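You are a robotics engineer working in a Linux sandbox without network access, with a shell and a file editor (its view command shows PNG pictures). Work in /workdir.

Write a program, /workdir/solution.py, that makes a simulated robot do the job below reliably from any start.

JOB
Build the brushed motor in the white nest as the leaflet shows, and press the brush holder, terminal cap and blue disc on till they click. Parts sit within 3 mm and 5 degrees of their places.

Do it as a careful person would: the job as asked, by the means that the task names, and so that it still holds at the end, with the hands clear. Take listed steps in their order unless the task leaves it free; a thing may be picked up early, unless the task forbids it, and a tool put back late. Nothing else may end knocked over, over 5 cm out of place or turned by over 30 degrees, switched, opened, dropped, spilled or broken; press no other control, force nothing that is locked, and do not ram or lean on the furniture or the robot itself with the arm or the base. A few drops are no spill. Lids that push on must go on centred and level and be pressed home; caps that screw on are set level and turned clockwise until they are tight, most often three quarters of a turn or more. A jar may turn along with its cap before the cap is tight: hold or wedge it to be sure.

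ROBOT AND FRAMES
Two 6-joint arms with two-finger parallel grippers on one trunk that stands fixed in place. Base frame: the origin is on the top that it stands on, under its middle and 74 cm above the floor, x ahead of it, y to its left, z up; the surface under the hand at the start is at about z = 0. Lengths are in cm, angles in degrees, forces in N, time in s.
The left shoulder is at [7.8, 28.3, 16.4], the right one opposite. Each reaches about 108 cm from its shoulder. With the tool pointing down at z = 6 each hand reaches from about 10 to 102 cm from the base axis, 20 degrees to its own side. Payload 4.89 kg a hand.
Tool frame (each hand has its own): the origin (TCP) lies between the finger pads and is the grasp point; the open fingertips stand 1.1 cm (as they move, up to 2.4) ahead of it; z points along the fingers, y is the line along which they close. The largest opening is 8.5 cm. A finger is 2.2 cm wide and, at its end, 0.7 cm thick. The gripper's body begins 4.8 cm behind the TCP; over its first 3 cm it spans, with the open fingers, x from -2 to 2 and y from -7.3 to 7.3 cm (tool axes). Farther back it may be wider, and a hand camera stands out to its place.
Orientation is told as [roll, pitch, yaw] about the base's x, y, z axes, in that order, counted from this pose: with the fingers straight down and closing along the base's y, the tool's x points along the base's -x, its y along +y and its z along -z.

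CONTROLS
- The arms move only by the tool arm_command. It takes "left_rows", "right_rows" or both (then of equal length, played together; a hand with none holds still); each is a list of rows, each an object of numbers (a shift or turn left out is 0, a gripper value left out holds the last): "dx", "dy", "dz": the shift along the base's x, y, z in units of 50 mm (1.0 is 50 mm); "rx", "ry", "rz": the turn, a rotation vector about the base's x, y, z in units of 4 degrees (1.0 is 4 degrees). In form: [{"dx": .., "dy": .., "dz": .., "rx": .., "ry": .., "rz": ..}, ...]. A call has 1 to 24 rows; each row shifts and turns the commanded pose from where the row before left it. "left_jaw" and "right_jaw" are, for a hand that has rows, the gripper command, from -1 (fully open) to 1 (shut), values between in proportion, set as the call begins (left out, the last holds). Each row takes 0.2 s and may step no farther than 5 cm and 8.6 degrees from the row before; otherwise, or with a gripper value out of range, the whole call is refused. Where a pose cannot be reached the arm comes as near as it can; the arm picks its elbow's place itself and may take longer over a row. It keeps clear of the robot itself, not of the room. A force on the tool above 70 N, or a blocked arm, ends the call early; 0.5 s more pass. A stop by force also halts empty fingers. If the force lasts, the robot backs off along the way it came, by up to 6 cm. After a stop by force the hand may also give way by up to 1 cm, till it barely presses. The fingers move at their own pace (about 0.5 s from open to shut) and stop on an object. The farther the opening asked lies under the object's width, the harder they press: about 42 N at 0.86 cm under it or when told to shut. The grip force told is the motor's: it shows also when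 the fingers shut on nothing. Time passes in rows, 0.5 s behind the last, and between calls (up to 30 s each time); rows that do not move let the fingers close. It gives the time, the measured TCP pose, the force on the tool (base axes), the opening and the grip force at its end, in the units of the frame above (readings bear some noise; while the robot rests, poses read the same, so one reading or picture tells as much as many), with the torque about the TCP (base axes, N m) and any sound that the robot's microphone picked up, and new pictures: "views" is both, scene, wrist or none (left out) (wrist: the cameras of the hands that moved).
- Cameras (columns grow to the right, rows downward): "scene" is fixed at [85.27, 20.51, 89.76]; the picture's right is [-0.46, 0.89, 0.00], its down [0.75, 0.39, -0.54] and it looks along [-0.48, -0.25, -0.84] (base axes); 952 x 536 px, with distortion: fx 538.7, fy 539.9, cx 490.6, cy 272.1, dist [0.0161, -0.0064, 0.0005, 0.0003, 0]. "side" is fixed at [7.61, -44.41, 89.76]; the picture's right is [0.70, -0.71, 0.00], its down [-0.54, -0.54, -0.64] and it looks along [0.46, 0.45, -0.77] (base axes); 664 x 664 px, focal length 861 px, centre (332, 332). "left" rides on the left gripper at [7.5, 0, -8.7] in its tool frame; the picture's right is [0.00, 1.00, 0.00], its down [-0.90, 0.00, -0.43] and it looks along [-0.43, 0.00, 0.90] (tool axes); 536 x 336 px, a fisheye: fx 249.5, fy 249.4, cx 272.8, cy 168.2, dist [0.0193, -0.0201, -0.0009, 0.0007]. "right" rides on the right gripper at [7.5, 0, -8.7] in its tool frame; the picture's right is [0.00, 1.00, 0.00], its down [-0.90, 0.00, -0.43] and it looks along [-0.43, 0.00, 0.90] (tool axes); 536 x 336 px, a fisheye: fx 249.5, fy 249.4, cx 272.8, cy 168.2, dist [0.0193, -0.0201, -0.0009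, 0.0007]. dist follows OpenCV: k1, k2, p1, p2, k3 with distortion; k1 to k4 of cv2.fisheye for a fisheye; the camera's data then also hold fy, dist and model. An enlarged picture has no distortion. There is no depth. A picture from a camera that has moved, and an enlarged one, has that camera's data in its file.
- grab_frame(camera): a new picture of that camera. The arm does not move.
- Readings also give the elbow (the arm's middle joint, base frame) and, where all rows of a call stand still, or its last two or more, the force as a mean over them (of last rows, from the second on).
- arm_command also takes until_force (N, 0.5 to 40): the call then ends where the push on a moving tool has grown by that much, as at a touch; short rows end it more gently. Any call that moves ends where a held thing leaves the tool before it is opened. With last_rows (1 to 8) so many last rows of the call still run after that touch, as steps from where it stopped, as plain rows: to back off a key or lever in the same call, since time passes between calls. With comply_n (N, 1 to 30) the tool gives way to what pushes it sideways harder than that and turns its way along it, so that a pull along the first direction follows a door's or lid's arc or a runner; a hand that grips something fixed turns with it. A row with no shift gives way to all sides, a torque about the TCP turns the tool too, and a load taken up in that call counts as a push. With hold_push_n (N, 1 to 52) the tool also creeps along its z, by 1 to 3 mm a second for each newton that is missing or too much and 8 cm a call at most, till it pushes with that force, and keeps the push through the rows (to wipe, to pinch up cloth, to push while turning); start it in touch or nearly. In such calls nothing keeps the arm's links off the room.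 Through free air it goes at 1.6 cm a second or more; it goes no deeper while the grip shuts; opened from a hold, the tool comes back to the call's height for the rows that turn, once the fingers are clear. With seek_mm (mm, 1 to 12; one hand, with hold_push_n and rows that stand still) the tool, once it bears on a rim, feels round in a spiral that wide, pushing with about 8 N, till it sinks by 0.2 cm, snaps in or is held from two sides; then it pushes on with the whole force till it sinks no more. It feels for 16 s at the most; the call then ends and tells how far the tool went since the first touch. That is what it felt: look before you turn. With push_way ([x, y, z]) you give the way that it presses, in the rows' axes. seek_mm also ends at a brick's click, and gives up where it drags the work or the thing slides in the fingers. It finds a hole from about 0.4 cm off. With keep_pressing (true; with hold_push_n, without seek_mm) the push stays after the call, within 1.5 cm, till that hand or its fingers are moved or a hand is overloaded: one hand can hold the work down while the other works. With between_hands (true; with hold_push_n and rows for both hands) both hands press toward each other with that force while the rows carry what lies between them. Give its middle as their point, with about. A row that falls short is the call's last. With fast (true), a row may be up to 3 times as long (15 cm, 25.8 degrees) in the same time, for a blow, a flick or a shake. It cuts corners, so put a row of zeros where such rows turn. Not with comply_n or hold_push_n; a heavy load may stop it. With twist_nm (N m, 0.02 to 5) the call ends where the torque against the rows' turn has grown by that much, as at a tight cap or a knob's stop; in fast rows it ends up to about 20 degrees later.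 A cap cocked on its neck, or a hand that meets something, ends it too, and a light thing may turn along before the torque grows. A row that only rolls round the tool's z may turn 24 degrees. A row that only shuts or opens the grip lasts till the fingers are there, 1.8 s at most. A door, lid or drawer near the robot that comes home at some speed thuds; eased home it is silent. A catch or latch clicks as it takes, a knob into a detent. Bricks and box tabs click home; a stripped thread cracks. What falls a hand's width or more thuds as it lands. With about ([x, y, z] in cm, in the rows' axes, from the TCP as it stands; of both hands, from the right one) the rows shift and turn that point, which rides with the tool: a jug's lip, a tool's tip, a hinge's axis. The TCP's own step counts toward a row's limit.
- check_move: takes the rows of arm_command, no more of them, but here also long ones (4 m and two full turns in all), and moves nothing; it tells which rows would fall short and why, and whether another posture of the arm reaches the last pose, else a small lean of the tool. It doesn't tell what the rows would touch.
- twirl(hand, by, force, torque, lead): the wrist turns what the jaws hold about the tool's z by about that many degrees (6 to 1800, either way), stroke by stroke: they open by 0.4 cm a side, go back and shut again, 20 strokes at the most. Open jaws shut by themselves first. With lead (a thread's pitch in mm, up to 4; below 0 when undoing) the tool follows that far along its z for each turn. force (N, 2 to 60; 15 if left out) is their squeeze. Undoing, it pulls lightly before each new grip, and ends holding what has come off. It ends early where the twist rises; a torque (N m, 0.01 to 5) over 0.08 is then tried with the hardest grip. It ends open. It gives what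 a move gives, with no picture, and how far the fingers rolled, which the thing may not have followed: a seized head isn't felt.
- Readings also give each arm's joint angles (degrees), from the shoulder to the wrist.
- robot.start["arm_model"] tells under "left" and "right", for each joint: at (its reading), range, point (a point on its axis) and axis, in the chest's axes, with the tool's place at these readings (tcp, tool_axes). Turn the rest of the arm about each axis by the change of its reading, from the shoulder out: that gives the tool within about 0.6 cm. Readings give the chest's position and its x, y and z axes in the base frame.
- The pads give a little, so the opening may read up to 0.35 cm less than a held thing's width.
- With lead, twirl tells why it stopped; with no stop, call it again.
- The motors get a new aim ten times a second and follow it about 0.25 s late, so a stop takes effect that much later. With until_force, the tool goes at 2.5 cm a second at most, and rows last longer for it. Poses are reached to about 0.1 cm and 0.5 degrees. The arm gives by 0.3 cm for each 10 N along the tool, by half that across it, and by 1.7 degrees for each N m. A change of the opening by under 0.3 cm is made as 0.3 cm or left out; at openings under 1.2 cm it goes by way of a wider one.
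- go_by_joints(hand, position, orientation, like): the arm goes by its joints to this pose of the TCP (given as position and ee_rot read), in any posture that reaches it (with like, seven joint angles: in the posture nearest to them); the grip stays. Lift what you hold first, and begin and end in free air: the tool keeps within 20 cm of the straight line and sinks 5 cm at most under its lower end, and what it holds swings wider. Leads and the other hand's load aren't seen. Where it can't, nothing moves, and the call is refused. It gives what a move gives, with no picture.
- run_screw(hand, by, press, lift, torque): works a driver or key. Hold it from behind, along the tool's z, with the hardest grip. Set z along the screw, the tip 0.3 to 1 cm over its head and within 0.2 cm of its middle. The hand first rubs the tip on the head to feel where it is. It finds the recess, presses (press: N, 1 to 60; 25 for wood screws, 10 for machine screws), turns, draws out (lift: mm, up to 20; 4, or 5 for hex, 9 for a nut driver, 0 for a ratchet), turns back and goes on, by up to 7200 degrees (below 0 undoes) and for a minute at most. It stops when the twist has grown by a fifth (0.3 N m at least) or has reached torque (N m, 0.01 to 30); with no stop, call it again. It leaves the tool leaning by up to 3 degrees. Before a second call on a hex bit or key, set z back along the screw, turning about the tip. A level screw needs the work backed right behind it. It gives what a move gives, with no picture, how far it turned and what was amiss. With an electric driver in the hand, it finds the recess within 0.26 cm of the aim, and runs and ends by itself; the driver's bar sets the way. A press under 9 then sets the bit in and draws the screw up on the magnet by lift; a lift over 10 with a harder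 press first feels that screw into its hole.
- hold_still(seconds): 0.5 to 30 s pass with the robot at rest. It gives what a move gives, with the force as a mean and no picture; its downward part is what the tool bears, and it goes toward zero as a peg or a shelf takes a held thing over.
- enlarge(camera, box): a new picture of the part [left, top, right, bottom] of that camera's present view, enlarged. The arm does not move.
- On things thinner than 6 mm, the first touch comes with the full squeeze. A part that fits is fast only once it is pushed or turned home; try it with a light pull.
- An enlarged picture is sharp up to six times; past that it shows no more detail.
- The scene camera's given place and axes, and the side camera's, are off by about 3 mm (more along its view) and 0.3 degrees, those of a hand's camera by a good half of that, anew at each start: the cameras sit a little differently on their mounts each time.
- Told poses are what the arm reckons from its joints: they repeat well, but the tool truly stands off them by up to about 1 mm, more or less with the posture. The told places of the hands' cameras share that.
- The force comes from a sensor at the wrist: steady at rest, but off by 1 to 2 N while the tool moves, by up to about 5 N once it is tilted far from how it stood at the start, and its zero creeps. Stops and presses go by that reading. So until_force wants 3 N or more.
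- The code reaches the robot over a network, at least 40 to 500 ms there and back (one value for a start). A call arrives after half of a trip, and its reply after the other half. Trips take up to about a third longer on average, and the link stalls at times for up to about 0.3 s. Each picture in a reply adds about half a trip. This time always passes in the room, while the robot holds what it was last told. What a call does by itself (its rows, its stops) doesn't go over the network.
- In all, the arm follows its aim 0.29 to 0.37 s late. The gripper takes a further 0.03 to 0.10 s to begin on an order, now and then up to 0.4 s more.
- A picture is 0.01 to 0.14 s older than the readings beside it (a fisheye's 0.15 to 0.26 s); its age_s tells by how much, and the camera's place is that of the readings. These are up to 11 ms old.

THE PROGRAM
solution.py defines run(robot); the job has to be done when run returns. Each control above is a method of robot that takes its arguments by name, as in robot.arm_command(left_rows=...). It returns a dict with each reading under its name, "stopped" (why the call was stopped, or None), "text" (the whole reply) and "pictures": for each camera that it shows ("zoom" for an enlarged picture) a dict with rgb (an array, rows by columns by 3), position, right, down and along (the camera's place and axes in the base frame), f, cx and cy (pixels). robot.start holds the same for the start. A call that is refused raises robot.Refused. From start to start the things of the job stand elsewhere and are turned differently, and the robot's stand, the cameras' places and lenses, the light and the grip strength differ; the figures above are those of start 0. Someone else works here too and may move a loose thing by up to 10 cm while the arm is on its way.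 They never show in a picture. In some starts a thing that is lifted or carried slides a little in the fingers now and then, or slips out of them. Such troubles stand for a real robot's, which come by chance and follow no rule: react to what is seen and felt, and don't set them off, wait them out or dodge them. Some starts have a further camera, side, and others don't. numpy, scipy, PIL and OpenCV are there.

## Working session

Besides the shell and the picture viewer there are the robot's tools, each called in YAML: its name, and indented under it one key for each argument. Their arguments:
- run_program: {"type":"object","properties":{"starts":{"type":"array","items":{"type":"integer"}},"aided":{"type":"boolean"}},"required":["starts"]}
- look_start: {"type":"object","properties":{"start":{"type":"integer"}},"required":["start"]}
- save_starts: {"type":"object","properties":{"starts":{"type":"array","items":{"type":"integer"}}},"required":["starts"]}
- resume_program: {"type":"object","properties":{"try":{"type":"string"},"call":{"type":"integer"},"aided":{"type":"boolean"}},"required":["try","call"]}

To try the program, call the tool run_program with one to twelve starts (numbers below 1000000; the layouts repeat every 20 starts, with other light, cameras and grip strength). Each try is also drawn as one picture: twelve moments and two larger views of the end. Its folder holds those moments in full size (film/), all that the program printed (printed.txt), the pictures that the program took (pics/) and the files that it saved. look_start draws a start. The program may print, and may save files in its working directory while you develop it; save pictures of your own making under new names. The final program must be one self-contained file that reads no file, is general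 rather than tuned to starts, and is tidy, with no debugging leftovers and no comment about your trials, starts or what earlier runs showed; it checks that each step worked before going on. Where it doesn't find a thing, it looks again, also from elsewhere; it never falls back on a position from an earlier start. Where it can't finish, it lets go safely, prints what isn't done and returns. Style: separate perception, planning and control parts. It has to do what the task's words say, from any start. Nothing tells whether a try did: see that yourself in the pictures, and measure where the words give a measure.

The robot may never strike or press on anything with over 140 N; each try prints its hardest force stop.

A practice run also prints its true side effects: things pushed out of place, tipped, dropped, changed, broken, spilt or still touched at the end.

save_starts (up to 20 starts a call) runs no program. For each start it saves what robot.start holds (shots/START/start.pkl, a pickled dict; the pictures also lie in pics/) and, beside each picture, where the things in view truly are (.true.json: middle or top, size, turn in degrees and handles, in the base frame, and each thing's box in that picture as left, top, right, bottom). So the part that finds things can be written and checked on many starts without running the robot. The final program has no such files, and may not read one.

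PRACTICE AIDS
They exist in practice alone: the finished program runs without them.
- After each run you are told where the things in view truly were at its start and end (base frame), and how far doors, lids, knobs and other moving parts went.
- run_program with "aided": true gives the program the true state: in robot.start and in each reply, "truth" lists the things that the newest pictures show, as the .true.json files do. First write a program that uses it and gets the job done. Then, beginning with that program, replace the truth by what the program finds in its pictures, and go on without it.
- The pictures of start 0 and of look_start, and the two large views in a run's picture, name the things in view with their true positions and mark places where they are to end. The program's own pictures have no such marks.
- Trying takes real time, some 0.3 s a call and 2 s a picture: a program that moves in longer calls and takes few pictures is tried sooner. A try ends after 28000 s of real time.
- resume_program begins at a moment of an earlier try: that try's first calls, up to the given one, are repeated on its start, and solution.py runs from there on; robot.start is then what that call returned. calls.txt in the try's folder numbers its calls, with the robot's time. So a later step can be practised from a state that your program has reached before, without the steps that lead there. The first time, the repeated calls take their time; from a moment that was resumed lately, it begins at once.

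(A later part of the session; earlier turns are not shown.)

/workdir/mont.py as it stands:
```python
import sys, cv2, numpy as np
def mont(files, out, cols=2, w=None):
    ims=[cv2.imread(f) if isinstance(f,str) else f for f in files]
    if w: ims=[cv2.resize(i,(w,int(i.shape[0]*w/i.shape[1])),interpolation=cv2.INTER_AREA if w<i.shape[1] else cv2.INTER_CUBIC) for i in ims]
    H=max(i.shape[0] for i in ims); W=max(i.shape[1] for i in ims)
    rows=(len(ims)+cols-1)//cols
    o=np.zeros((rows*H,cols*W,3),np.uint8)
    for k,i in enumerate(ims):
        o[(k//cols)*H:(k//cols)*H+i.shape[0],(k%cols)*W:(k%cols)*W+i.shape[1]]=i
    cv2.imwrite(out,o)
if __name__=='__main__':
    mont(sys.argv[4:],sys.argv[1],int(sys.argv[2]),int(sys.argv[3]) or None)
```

run_program:
  starts: [248,249,250,251,252,253,254,255,256,257,258,259]

```text
start 248: the program ran to its end; ended at 273 s after 186 calls; force stops 0; side effects: none; picture: runs/039_start248/film.png
truly, at the start (base frame, cm): large motor can middle [27.6, -4.0, 3.0], turned -160.0 degrees; flux sleeve middle [38.5, 20.8, 1.6], turned 160.0 degrees; ferrite magnet ring middle [28.4, 33.3, 1.8], turned 169.0 degrees; large wound rotor middle [37.0, -4.0, 6.3], turned -90.0 degrees; brush holder middle [34.4, -21.7, 0.8], turned -58.0 degrees; terminal cap middle [41.7, 8.8, 0.8], turned 96.0 degrees; speed sensor disc middle [22.9, -13.7, 0.7], turned -43.0 degrees; leaflet middle [58.4, 13.2, 13.3], turned -96.0 degrees; parts bin middle [65.5, -38.0, 3.0], turned -87.0 degrees; parts bin middle [65.5, 58.0, 3.0], turned -93.0 degrees
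truly, at the end (base frame, cm): large motor can middle [32.0, 10.0, 6.2], turned -161.0 degrees; flux sleeve middle [32.0, 10.0, 6.0], turned 159.0 degrees; ferrite magnet ring middle [32.0, 10.0, 6.0], turned 168.0 degrees; large wound rotor middle [32.0, 10.0, 7.2], turned -75.0 degrees; brush holder middle [32.0, 10.0, 9.6], turned 90.0 degrees; terminal cap middle [32.0, 10.0, 10.9], turned 90.0 degrees; speed sensor disc middle [32.0, 10.0, 12.6], turned -36.0 degrees; leaflet middle [58.4, 13.2, 13.3], turned -96.0 degrees
The motor is built.

start 249: the program ran to its end; ended at 379 s after 191 calls; force stops 0; side effects: none; picture: runs/039_start249/film.png
truly, at the start (base frame, cm): large motor can middle [27.0, 7.1, 3.0], turned 180.0 degrees; flux sleeve middle [26.1, -12.4, 1.6], turned 13.0 degrees; ferrite magnet ring middle [20.5, -2.4, 1.8], turned 0.0 degrees; large wound rotor middle [42.0, -19.0, 6.3], turned -90.0 degrees; brush holder middle [49.3, 6.8, 0.8], turned -61.0 degrees; terminal cap middle [34.4, -30.6, 0.8], turned -49.0 degrees; speed sensor disc middle [41.6, 9.1, 0.7], turned 57.0 degrees; leaflet middle [66.1, -5.6, 13.3], turned -89.0 degrees; parts bin middle [70.5, 43.0, 3.0], turned -93.0 degrees
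truly, at the end (base frame, cm): large motor can middle [37.0, -5.0, 6.2], turned 165.0 degrees; flux sleeve middle [37.0, -5.0, 6.0], turned 14.0 degrees; ferrite magnet ring middle [37.1, -5.0, 6.0], turned -10.0 degrees; large wound rotor middle [37.0, -5.0, 7.2], turned -74.0 degrees; brush holder middle [37.0, -5.0, 9.6], turned -89.0 degrees; terminal cap middle [37.0, -5.0, 10.9], turned 91.0 degrees; speed sensor disc middle [37.0, -5.0, 12.6], turned 55.0 degrees; leaflet middle [66.1, -5.6, 13.3], turned -89.0 degrees
The motor is built.

start 250: the program ran to its end; ended at 313 s after 188 calls; force stops 0; side effects: none; picture: runs/039_start250/film.png
truly, at the start (base frame, cm): large motor can middle [29.4, 21.0, 3.0], turned 166.0 degrees; flux sleeve middle [27.4, 37.0, 1.6], turned -94.0 degrees; ferrite magnet ring middle [12.4, 22.8, 1.8], turned -124.0 degrees; large wound rotor middle [27.0, -4.0, 6.3], turned -90.0 degrees; brush holder middle [32.3, -12.2, 0.8], turned 142.0 degrees; terminal cap middle [21.9, -18.9, 0.8], turned 23.0 degrees; speed sensor disc middle [12.5, 16.0, 0.7], turned -101.0 degrees; leaflet middle [49.2, 10.5, 13.3], turned -91.0 degrees; parts bin middle [55.5, 58.0, 3.0], turned -93.0 degrees
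truly, at the end (base frame, cm): large motor can middle [22.0, 10.0, 6.2], turned 164.0 degrees; flux sleeve middle [22.0, 10.0, 6.0], turned -94.0 degrees; ferrite magnet ring middle [22.1, 10.0, 6.0], turned -139.0 degrees; large wound rotor middle [22.0, 9.9, 7.2], turned -76.0 degrees; brush holder middle [22.0, 10.0, 9.6], turned -92.0 degrees; terminal cap middle [22.0, 10.0, 10.9], turned 90.0 degrees; speed sensor disc middle [22.0, 9.9, 12.6], turned -107.0 degrees; leaflet middle [49.2, 10.5, 13.3], turned -91.0 degrees
The motor is built.

start 251: the program ran to its end; ended at 473 s after 296 calls; force stops 0; side effects: none; picture: runs/039_start251/film.png
truly, at the start (base frame, cm): large motor can middle [19.2, 20.7, 3.0], turned 100.0 degrees; flux sleeve middle [28.5, 19.2, 1.6], turned -28.0 degrees; ferrite magnet ring middle [28.4, 9.1, 1.8], turned -30.0 degrees; large wound rotor middle [27.0, -14.0, 6.3], turned -90.0 degrees; brush holder middle [2.9, -27.2, 0.8], turned 45.0 degrees; terminal cap middle [-0.8, -12.6, 0.8], turned -83.0 degrees; speed sensor disc middle [12.7, -10.6, 0.7], turned 153.0 degrees; leaflet middle [50.6, 7.6, 13.3], turned -95.0 degrees; parts bin middle [55.5, -48.0, 3.0], turned -87.0 degrees
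truly, at the end (base frame, cm): large motor can middle [22.0, 0.0, 6.2], turned 84.0 degrees; flux sleeve middle [21.9, 0.0, 6.0], turned -22.0 degrees; ferrite magnet ring middle [22.0, 0.0, 6.0], turned -30.0 degrees; large wound rotor middle [21.9, 0.0, 7.2], turned -75.0 degrees; brush holder middle [22.0, 0.0, 9.6], turned 90.0 degrees; terminal cap middle [22.0, 0.0, 10.9], turned -90.0 degrees; speed sensor disc middle [21.9, 0.0, 12.6], turned 144.0 degrees; leaflet middle [50.6, 7.6, 13.3], turned -95.0 degrees
The flux sleeve needs another attempt: stopped in row 6 (right hand): the held thing left the tool; the commanded pose is now the measured one.
The motor is built.

start 252: the program ran to its end; ended at 328 s after 191 calls; force stops 0; side effects: none; picture: runs/039_start252/film.png
truly, at the start (base frame, cm): large motor can middle [40.6, 4.0, 3.0], turned 106.0 degrees; flux sleeve middle [32.8, 40.2, 1.6], turned 171.0 degrees; ferrite magnet ring middle [10.6, 14.2, 1.8], turned -136.0 degrees; large wound rotor middle [37.0, -4.0, 6.3], turned -90.0 degrees; brush holder middle [37.2, -12.1, 0.8], turned -48.0 degrees; terminal cap middle [15.9, 6.8, 0.8], turned 68.0 degrees; speed sensor disc middle [22.3, 15.0, 0.7], turned -6.0 degrees; leaflet middle [60.0, 18.1, 13.3], turned -99.0 degrees; parts bin middle [65.5, 58.0, 3.0], turned -93.0 degrees; parts bin middle [65.5, -38.0, 3.0], turned -87.0 degrees
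truly, at the end (base frame, cm): large motor can middle [32.0, 10.0, 6.2], turned 106.0 degrees; flux sleeve middle [32.0, 10.0, 6.0], turned 156.0 degrees; ferrite magnet ring middle [32.0, 10.0, 6.0], turned -169.0 degrees; large wound rotor middle [32.0, 10.0, 7.2], turned -75.0 degrees; brush holder middle [32.0, 10.0, 9.6], turned -91.0 degrees; terminal cap middle [32.0, 10.0, 10.9], turned 90.0 degrees; speed sensor disc middle [32.0, 10.0, 12.6], turned -40.0 degrees; leaflet middle [60.0, 18.1, 13.3], turned -99.0 degrees
The motor is built.

start 253: the program ran to its end; ended at 392 s after 228 calls; force stops 0; side effects: none; picture: runs/039_start253/film.png
truly, at the start (base frame, cm): large motor can middle [11.1, 22.3, 3.0], turned -42.0 degrees; flux sleeve middle [19.0, 28.2, 1.6], turned -100.0 degrees; ferrite magnet ring middle [30.6, 7.4, 1.8], turned -50.0 degrees; large wound rotor middle [27.0, 1.0, 6.3], turned -90.0 degrees; brush holder middle [12.1, 4.1, 0.8], turned 130.0 degrees; terminal cap middle [13.2, -4.6, 0.8], turned 33.0 degrees; speed sensor disc middle [25.2, -14.5, 0.7], turned -126.0 degrees; leaflet middle [49.1, 20.1, 13.3], turned -100.0 degrees; parts bin middle [55.5, 63.0, 3.0], turned -93.0 degrees; parts bin middle [55.5, -33.0, 3.0], turned -87.0 degrees
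truly, at the end (base frame, cm): large motor can middle [22.0, 15.0, 6.2], turned -57.0 degrees; flux sleeve middle [22.0, 14.9, 6.0], turned -113.0 degrees; ferrite magnet ring middle [22.0, 15.0, 6.0], turned -33.0 degrees; large wound rotor middle [22.0, 14.9, 7.2], turned -75.0 degrees; brush holder middle [22.0, 15.0, 9.6], turned 91.0 degrees; terminal cap middle [22.0, 15.0, 10.9], turned -90.0 degrees; speed sensor disc middle [22.0, 14.9, 12.6], turned -106.0 degrees; leaflet middle [49.1, 20.1, 13.3], turned -100.0 degrees
The brush holder needs another attempt: stopped in row 11 (right hand): the held thing left the tool; the commanded pose is now the measured one.
The motor is built.

start 254: the program ran to its end; ended at 283 s after 192 calls; force stops 0; side effects: none; picture: runs/039_start254/film.png
truly, at the start (base frame, cm): large motor can middle [33.7, 5.7, 3.0], turned 13.0 degrees; flux sleeve middle [10.6, 28.1, 1.6], turned -157.0 degrees; ferrite magnet ring middle [25.9, 36.9, 1.8], turned -106.0 degrees; large wound rotor middle [27.0, 1.0, 6.3], turned -90.0 degrees; brush holder middle [34.0, 16.6, 0.8], turned 64.0 degrees; terminal cap middle [18.4, 4.0, 0.8], turned 14.0 degrees; speed sensor disc middle [19.1, -10.8, 0.7], turned -47.0 degrees; leaflet middle [50.3, 18.5, 13.3], turned -84.0 degrees; parts bin middle [55.5, 63.0, 3.0], turned -93.0 degrees
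truly, at the end (base frame, cm): large motor can middle [22.0, 15.0, 6.2], turned 13.0 degrees; flux sleeve middle [22.0, 15.0, 6.0], turned -171.0 degrees; ferrite magnet ring middle [22.0, 15.0, 6.0], turned -110.0 degrees; large wound rotor middle [22.0, 14.9, 7.2], turned -75.0 degrees; brush holder middle [22.0, 15.0, 9.6], turned 90.0 degrees; terminal cap middle [22.0, 15.0, 10.9], turned 91.0 degrees; speed sensor disc middle [22.0, 14.9, 12.6], turned -36.0 degrees; leaflet middle [50.3, 18.5, 13.3], turned -84.0 degrees
The motor is built.

start 255: the program ran to its end; ended at 426 s after 264 calls; force stops 0; side effects: none; picture: runs/039_start255/film.png
truly, at the start (base frame, cm): large motor can middle [14.9, 24.0, 3.0], turned -66.0 degrees; flux sleeve middle [23.2, 22.0, 1.6], turned -145.0 degrees; ferrite magnet ring middle [9.0, -9.2, 1.8], turned 69.0 degrees; large wound rotor middle [17.0, -9.0, 6.3], turned -90.0 degrees; brush holder middle [20.0, -19.7, 0.8], turned 93.0 degrees; terminal cap middle [25.1, -27.6, 0.8], turned -164.0 degrees; speed sensor disc middle [0.0, 11.7, 0.7], turned -18.0 degrees; parts bin middle [45.5, 53.0, 3.0], turned -93.0 degrees; leaflet middle [39.4, 16.1, 13.3], turned -91.0 degrees; parts bin middle [45.5, -43.0, 3.0], turned -87.0 degrees
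truly, at the end (base frame, cm): large motor can middle [12.0, 5.0, 6.2], turned -66.0 degrees; flux sleeve middle [12.0, 5.0, 6.0], turned -145.0 degrees; ferrite magnet ring middle [12.0, 5.1, 6.0], turned 10.0 degrees; large wound rotor middle [12.0, 5.1, 7.2], turned -75.0 degrees; brush holder middle [12.0, 5.0, 9.6], turned 89.0 degrees; terminal cap middle [12.0, 5.0, 10.9], turned -90.0 degrees; speed sensor disc middle [12.0, 5.1, 12.6], turned -1.0 degrees; leaflet middle [39.4, 16.1, 13.3], turned -91.0 degrees
The brush holder needs another attempt: it was not as it had been seen.
The motor is built.

start 256: the program ran to its end; ended at 280 s after 190 calls; force stops 0; side effects: none; picture: runs/039_start256/film.png
truly, at the start (base frame, cm): large motor can middle [33.3, -12.7, 3.0], turned -119.0 degrees; flux sleeve middle [42.1, 17.6, 1.6], turned -26.0 degrees; ferrite magnet ring middle [27.7, 14.9, 1.8], turned 43.0 degrees; large wound rotor middle [42.0, -9.0, 6.3], turned -90.0 degrees; brush holder middle [24.5, 5.1, 0.8], turned 115.0 degrees; terminal cap middle [44.1, -25.0, 0.8], turned 16.0 degrees; speed sensor disc middle [25.3, -14.8, 0.7], turned -25.0 degrees; leaflet middle [61.1, 9.3, 13.3], turned -89.0 degrees; parts bin middle [70.5, -43.0, 3.0], turned -87.0 degrees
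truly, at the end (base frame, cm): large motor can middle [37.0, 5.0, 6.2], turned -104.0 degrees; flux sleeve middle [37.0, 5.0, 6.0], turned -26.0 degrees; ferrite magnet ring middle [37.0, 5.0, 6.0], turned 29.0 degrees; large wound rotor middle [37.0, 5.0, 7.2], turned -75.0 degrees; brush holder middle [37.0, 5.0, 9.6], turned 90.0 degrees; terminal cap middle [37.0, 5.0, 10.9], turned 90.0 degrees; speed sensor disc middle [37.0, 5.0, 12.6], turned -17.0 degrees; leaflet middle [61.1, 9.3, 13.3], turned -89.0 degrees
The motor is built.

start 257: the program ran to its end; ended at 300 s after 197 calls; force stops 0; side effects: none; picture: runs/039_start257/film.png
truly, at the start (base frame, cm): large motor can middle [24.0, 3.5, 3.0], turned 176.0 degrees; flux sleeve middle [20.7, 33.0, 1.6], turned -97.0 degrees; ferrite magnet ring middle [44.6, 8.7, 1.8], turned -111.0 degrees; large wound rotor middle [37.0, -4.0, 6.3], turned -90.0 degrees; brush holder middle [35.7, -15.4, 0.8], turned 47.0 degrees; terminal cap middle [13.7, -14.6, 0.8], turned -37.0 degrees; speed sensor disc middle [24.8, 17.5, 0.7], turned 155.0 degrees; parts bin middle [65.5, 58.0, 3.0], turned -93.0 degrees; leaflet middle [60.3, 8.5, 13.3], turned -85.0 degrees; parts bin middle [65.5, -38.0, 3.0], turned -87.0 degrees
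truly, at the end (base frame, cm): large motor can middle [32.0, 9.9, 6.2], turned 178.0 degrees; flux sleeve middle [32.0, 9.9, 6.0], turned -110.0 degrees; ferrite magnet ring middle [32.0, 10.0, 6.0], turned -96.0 degrees; large wound rotor middle [32.0, 9.9, 7.2], turned -75.0 degrees; brush holder middle [32.0, 9.9, 9.6], turned 90.0 degrees; terminal cap middle [32.0, 9.9, 10.9], turned 90.0 degrees; speed sensor disc middle [32.0, 9.9, 12.6], turned 162.0 degrees; leaflet middle [60.3, 8.5, 13.3], turned -85.0 degrees
The can needs another attempt: it was not as it had been seen.
The motor is built.

start 258: the program ran to its end; ended at 371 s after 266 calls; force stops 0; side effects: none; picture: runs/039_start258/film.png
truly, at the start (base frame, cm): large motor can middle [19.3, 23.3, 3.0], turned 55.0 degrees; flux sleeve middle [30.2, 30.9, 1.6], turned -124.0 degrees; ferrite magnet ring middle [8.7, 8.0, 1.8], turned 159.0 degrees; large wound rotor middle [32.0, -9.0, 6.3], turned -90.0 degrees; brush holder middle [25.0, -27.3, 0.8], turned 70.0 degrees; terminal cap middle [35.0, 4.2, 0.8], turned -28.0 degrees; speed sensor disc middle [35.0, 14.0, 0.7], turned 26.0 degrees; leaflet middle [51.9, 14.8, 13.3], turned -90.0 degrees; parts bin middle [60.5, 53.0, 3.0], turned -93.0 degrees; parts bin middle [60.5, -43.0, 3.0], turned -87.0 degrees
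truly, at the end (base frame, cm): large motor can middle [27.0, 5.0, 6.2], turned 41.0 degrees; flux sleeve middle [27.0, 5.0, 6.0], turned -139.0 degrees; ferrite magnet ring middle [27.0, 5.1, 6.0], turned 29.0 degrees; large wound rotor middle [26.9, 5.0, 7.2], turned -75.0 degrees; brush holder middle [27.0, 5.0, 9.6], turned 90.0 degrees; terminal cap middle [27.0, 5.0, 10.9], turned 90.0 degrees; speed sensor disc middle [26.9, 5.0, 12.6], turned 20.0 degrees; leaflet middle [51.9, 14.8, 13.3], turned -90.0 degrees
The brush holder needs another attempt: it was not as it had been seen.
The motor is built.

start 259: the program ran to its end; ended at 327 s after 195 calls; force stops 0; side effects: none; picture: runs/039_start259/film.png
truly, at the start (base frame, cm): large motor can middle [46.9, 3.0, 3.0], turned 161.0 degrees; flux sleeve middle [18.7, 31.7, 1.6], turned -116.0 degrees; ferrite magnet ring middle [30.0, 15.9, 1.8], turned 61.0 degrees; large wound rotor middle [42.0, -9.0, 6.3], turned -90.0 degrees; brush holder middle [41.5, -27.8, 0.8], turned 110.0 degrees; terminal cap middle [40.8, 16.9, 0.8], turned -114.0 degrees; speed sensor disc middle [22.6, -17.8, 0.7], turned -135.0 degrees; leaflet middle [63.0, -3.0, 13.3], turned -93.0 degrees; parts bin middle [70.5, -43.0, 3.0], turned -87.0 degrees
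truly, at the end (base frame, cm): large motor can middle [37.0, 4.9, 6.2], turned 167.0 degrees; flux sleeve middle [37.0, 4.9, 6.0], turned -168.0 degrees; ferrite magnet ring middle [37.0, 4.9, 6.0], turned 46.0 degrees; large wound rotor middle [37.0, 4.9, 7.2], turned -75.0 degrees; brush holder middle [37.0, 4.9, 9.6], turned -90.0 degrees; terminal cap middle [37.0, 4.9, 10.9], turned -91.0 degrees; speed sensor disc middle [37.0, 4.9, 12.6], turned -123.0 degrees; leaflet middle [63.0, -3.0, 13.3], turned -93.0 degrees
The motor is built.
```

```bash
cd /workdir; cmp solution.py clean_038.py && echo same; f=""; for d in $(ls -d runs/038_start* runs/039_start* | sort -V); do p=$(ls $d/pics/*.png 2>/dev/null | sort -V | tail -1); [ -n "$p" ] && [ -f $d/film.png ] && f="$f $p"; done; echo $f | wc -w; python3 mont.py pics/m.png 6 230 $f; grep -c "left the tool" runs/03[89]_start*/printed.txt | grep -v ":0"; grep -c "not as it had" runs/03[89]_start*/printed.txt | grep -v ":0"; grep -n -i "open(\|pickle\|truth\|trial\|debug\|_say" solution.py; grep -n "^import\|^from\|print(" solution.py
```

```text
same
23
runs/038_start236/printed.txt:1
runs/039_start251/printed.txt:1
runs/039_start253/printed.txt:1
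runs/038_start241/printed.txt:1
runs/038_start242/printed.txt:1
runs/038_start243/printed.txt:1
runs/038_start244/printed.txt:1
runs/038_start246/printed.txt:1
runs/039_start255/printed.txt:1
runs/039_start257/printed.txt:1
runs/039_start258/printed.txt:1
6:import math
7:from dataclasses import dataclass, field
8:from functools import cached_property
9:from itertools import product
11:import cv2
12:import numpy as np
13:from scipy import ndimage
14:from scipy.optimize import least_squares
15:from scipy.spatial.transform import Rotation
1727:                print(f"The {part.name} needs another attempt: {trouble}.")
1770:            print(f"The hand could not be taken clear: {trouble}.")
1773:                print(f"Not done: the {part.name} is not fitted.")
1781:        print(f"Stopped: {trouble}.")
1784:        print("The motor is built.")
```

View /workdir/pics/m.png

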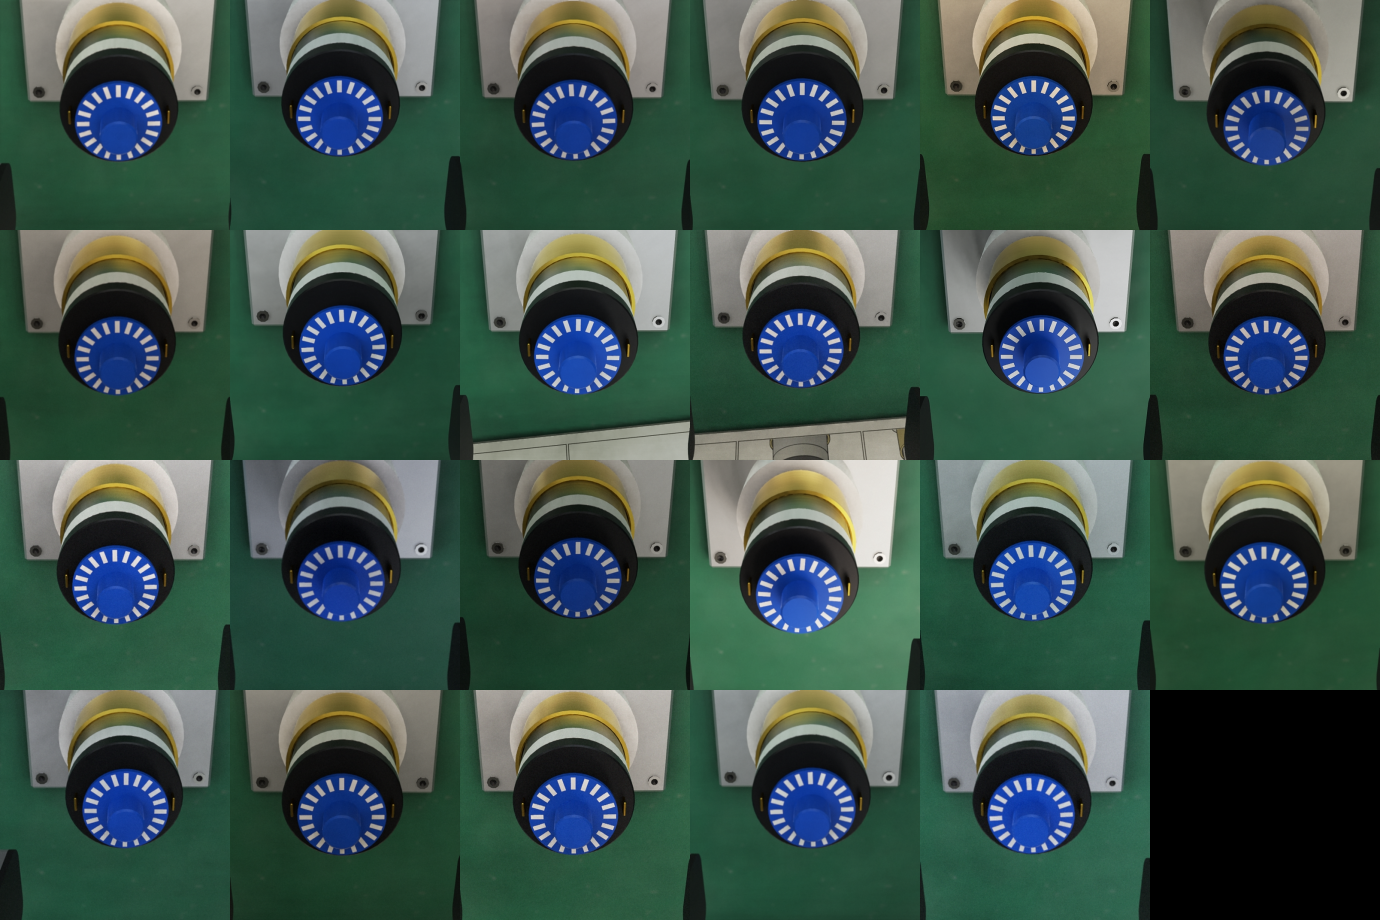

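View /workdir/runs/039_start259/film.png

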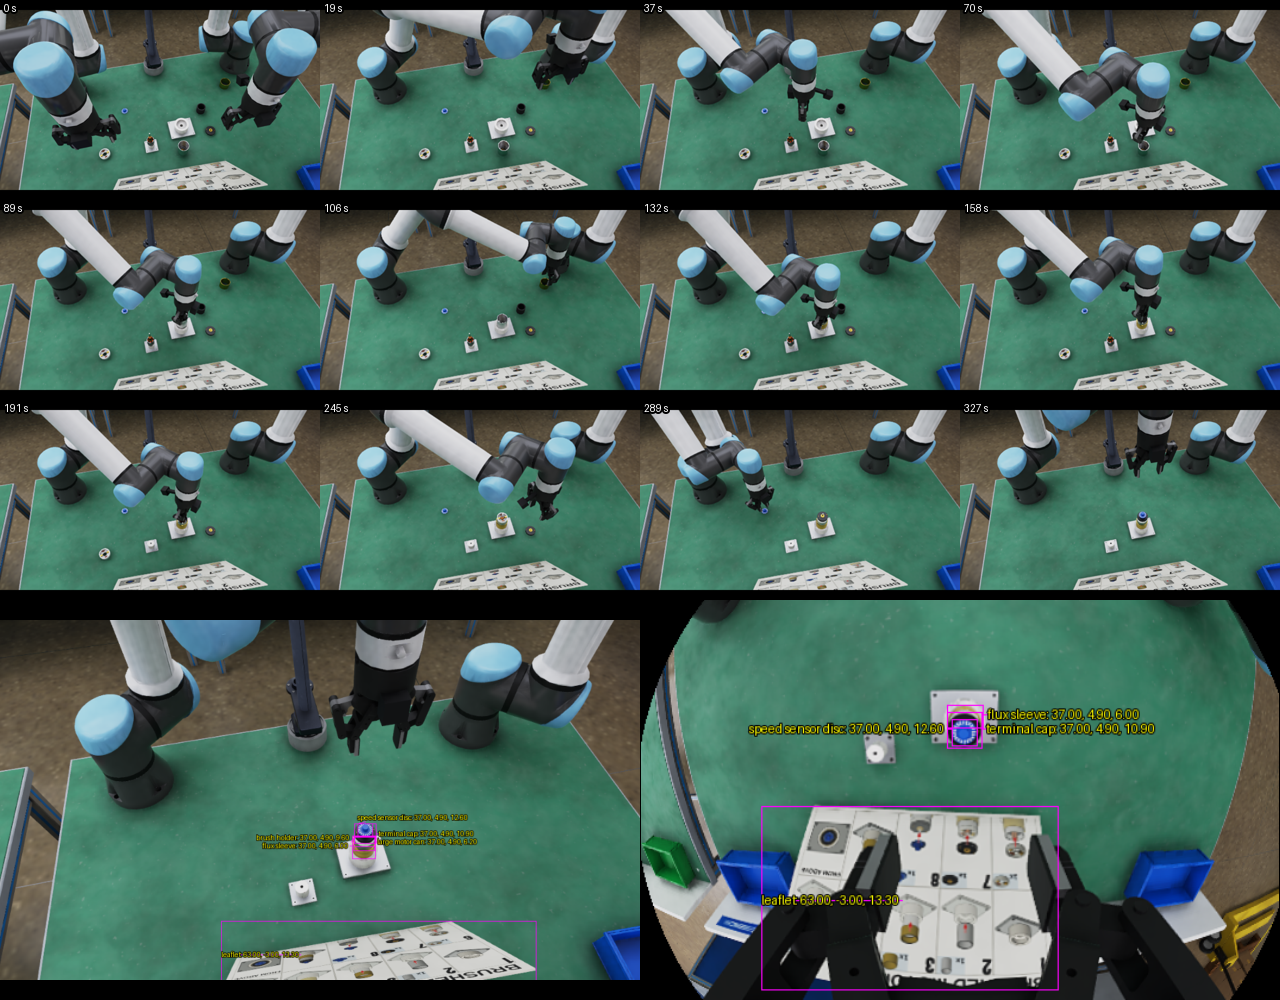

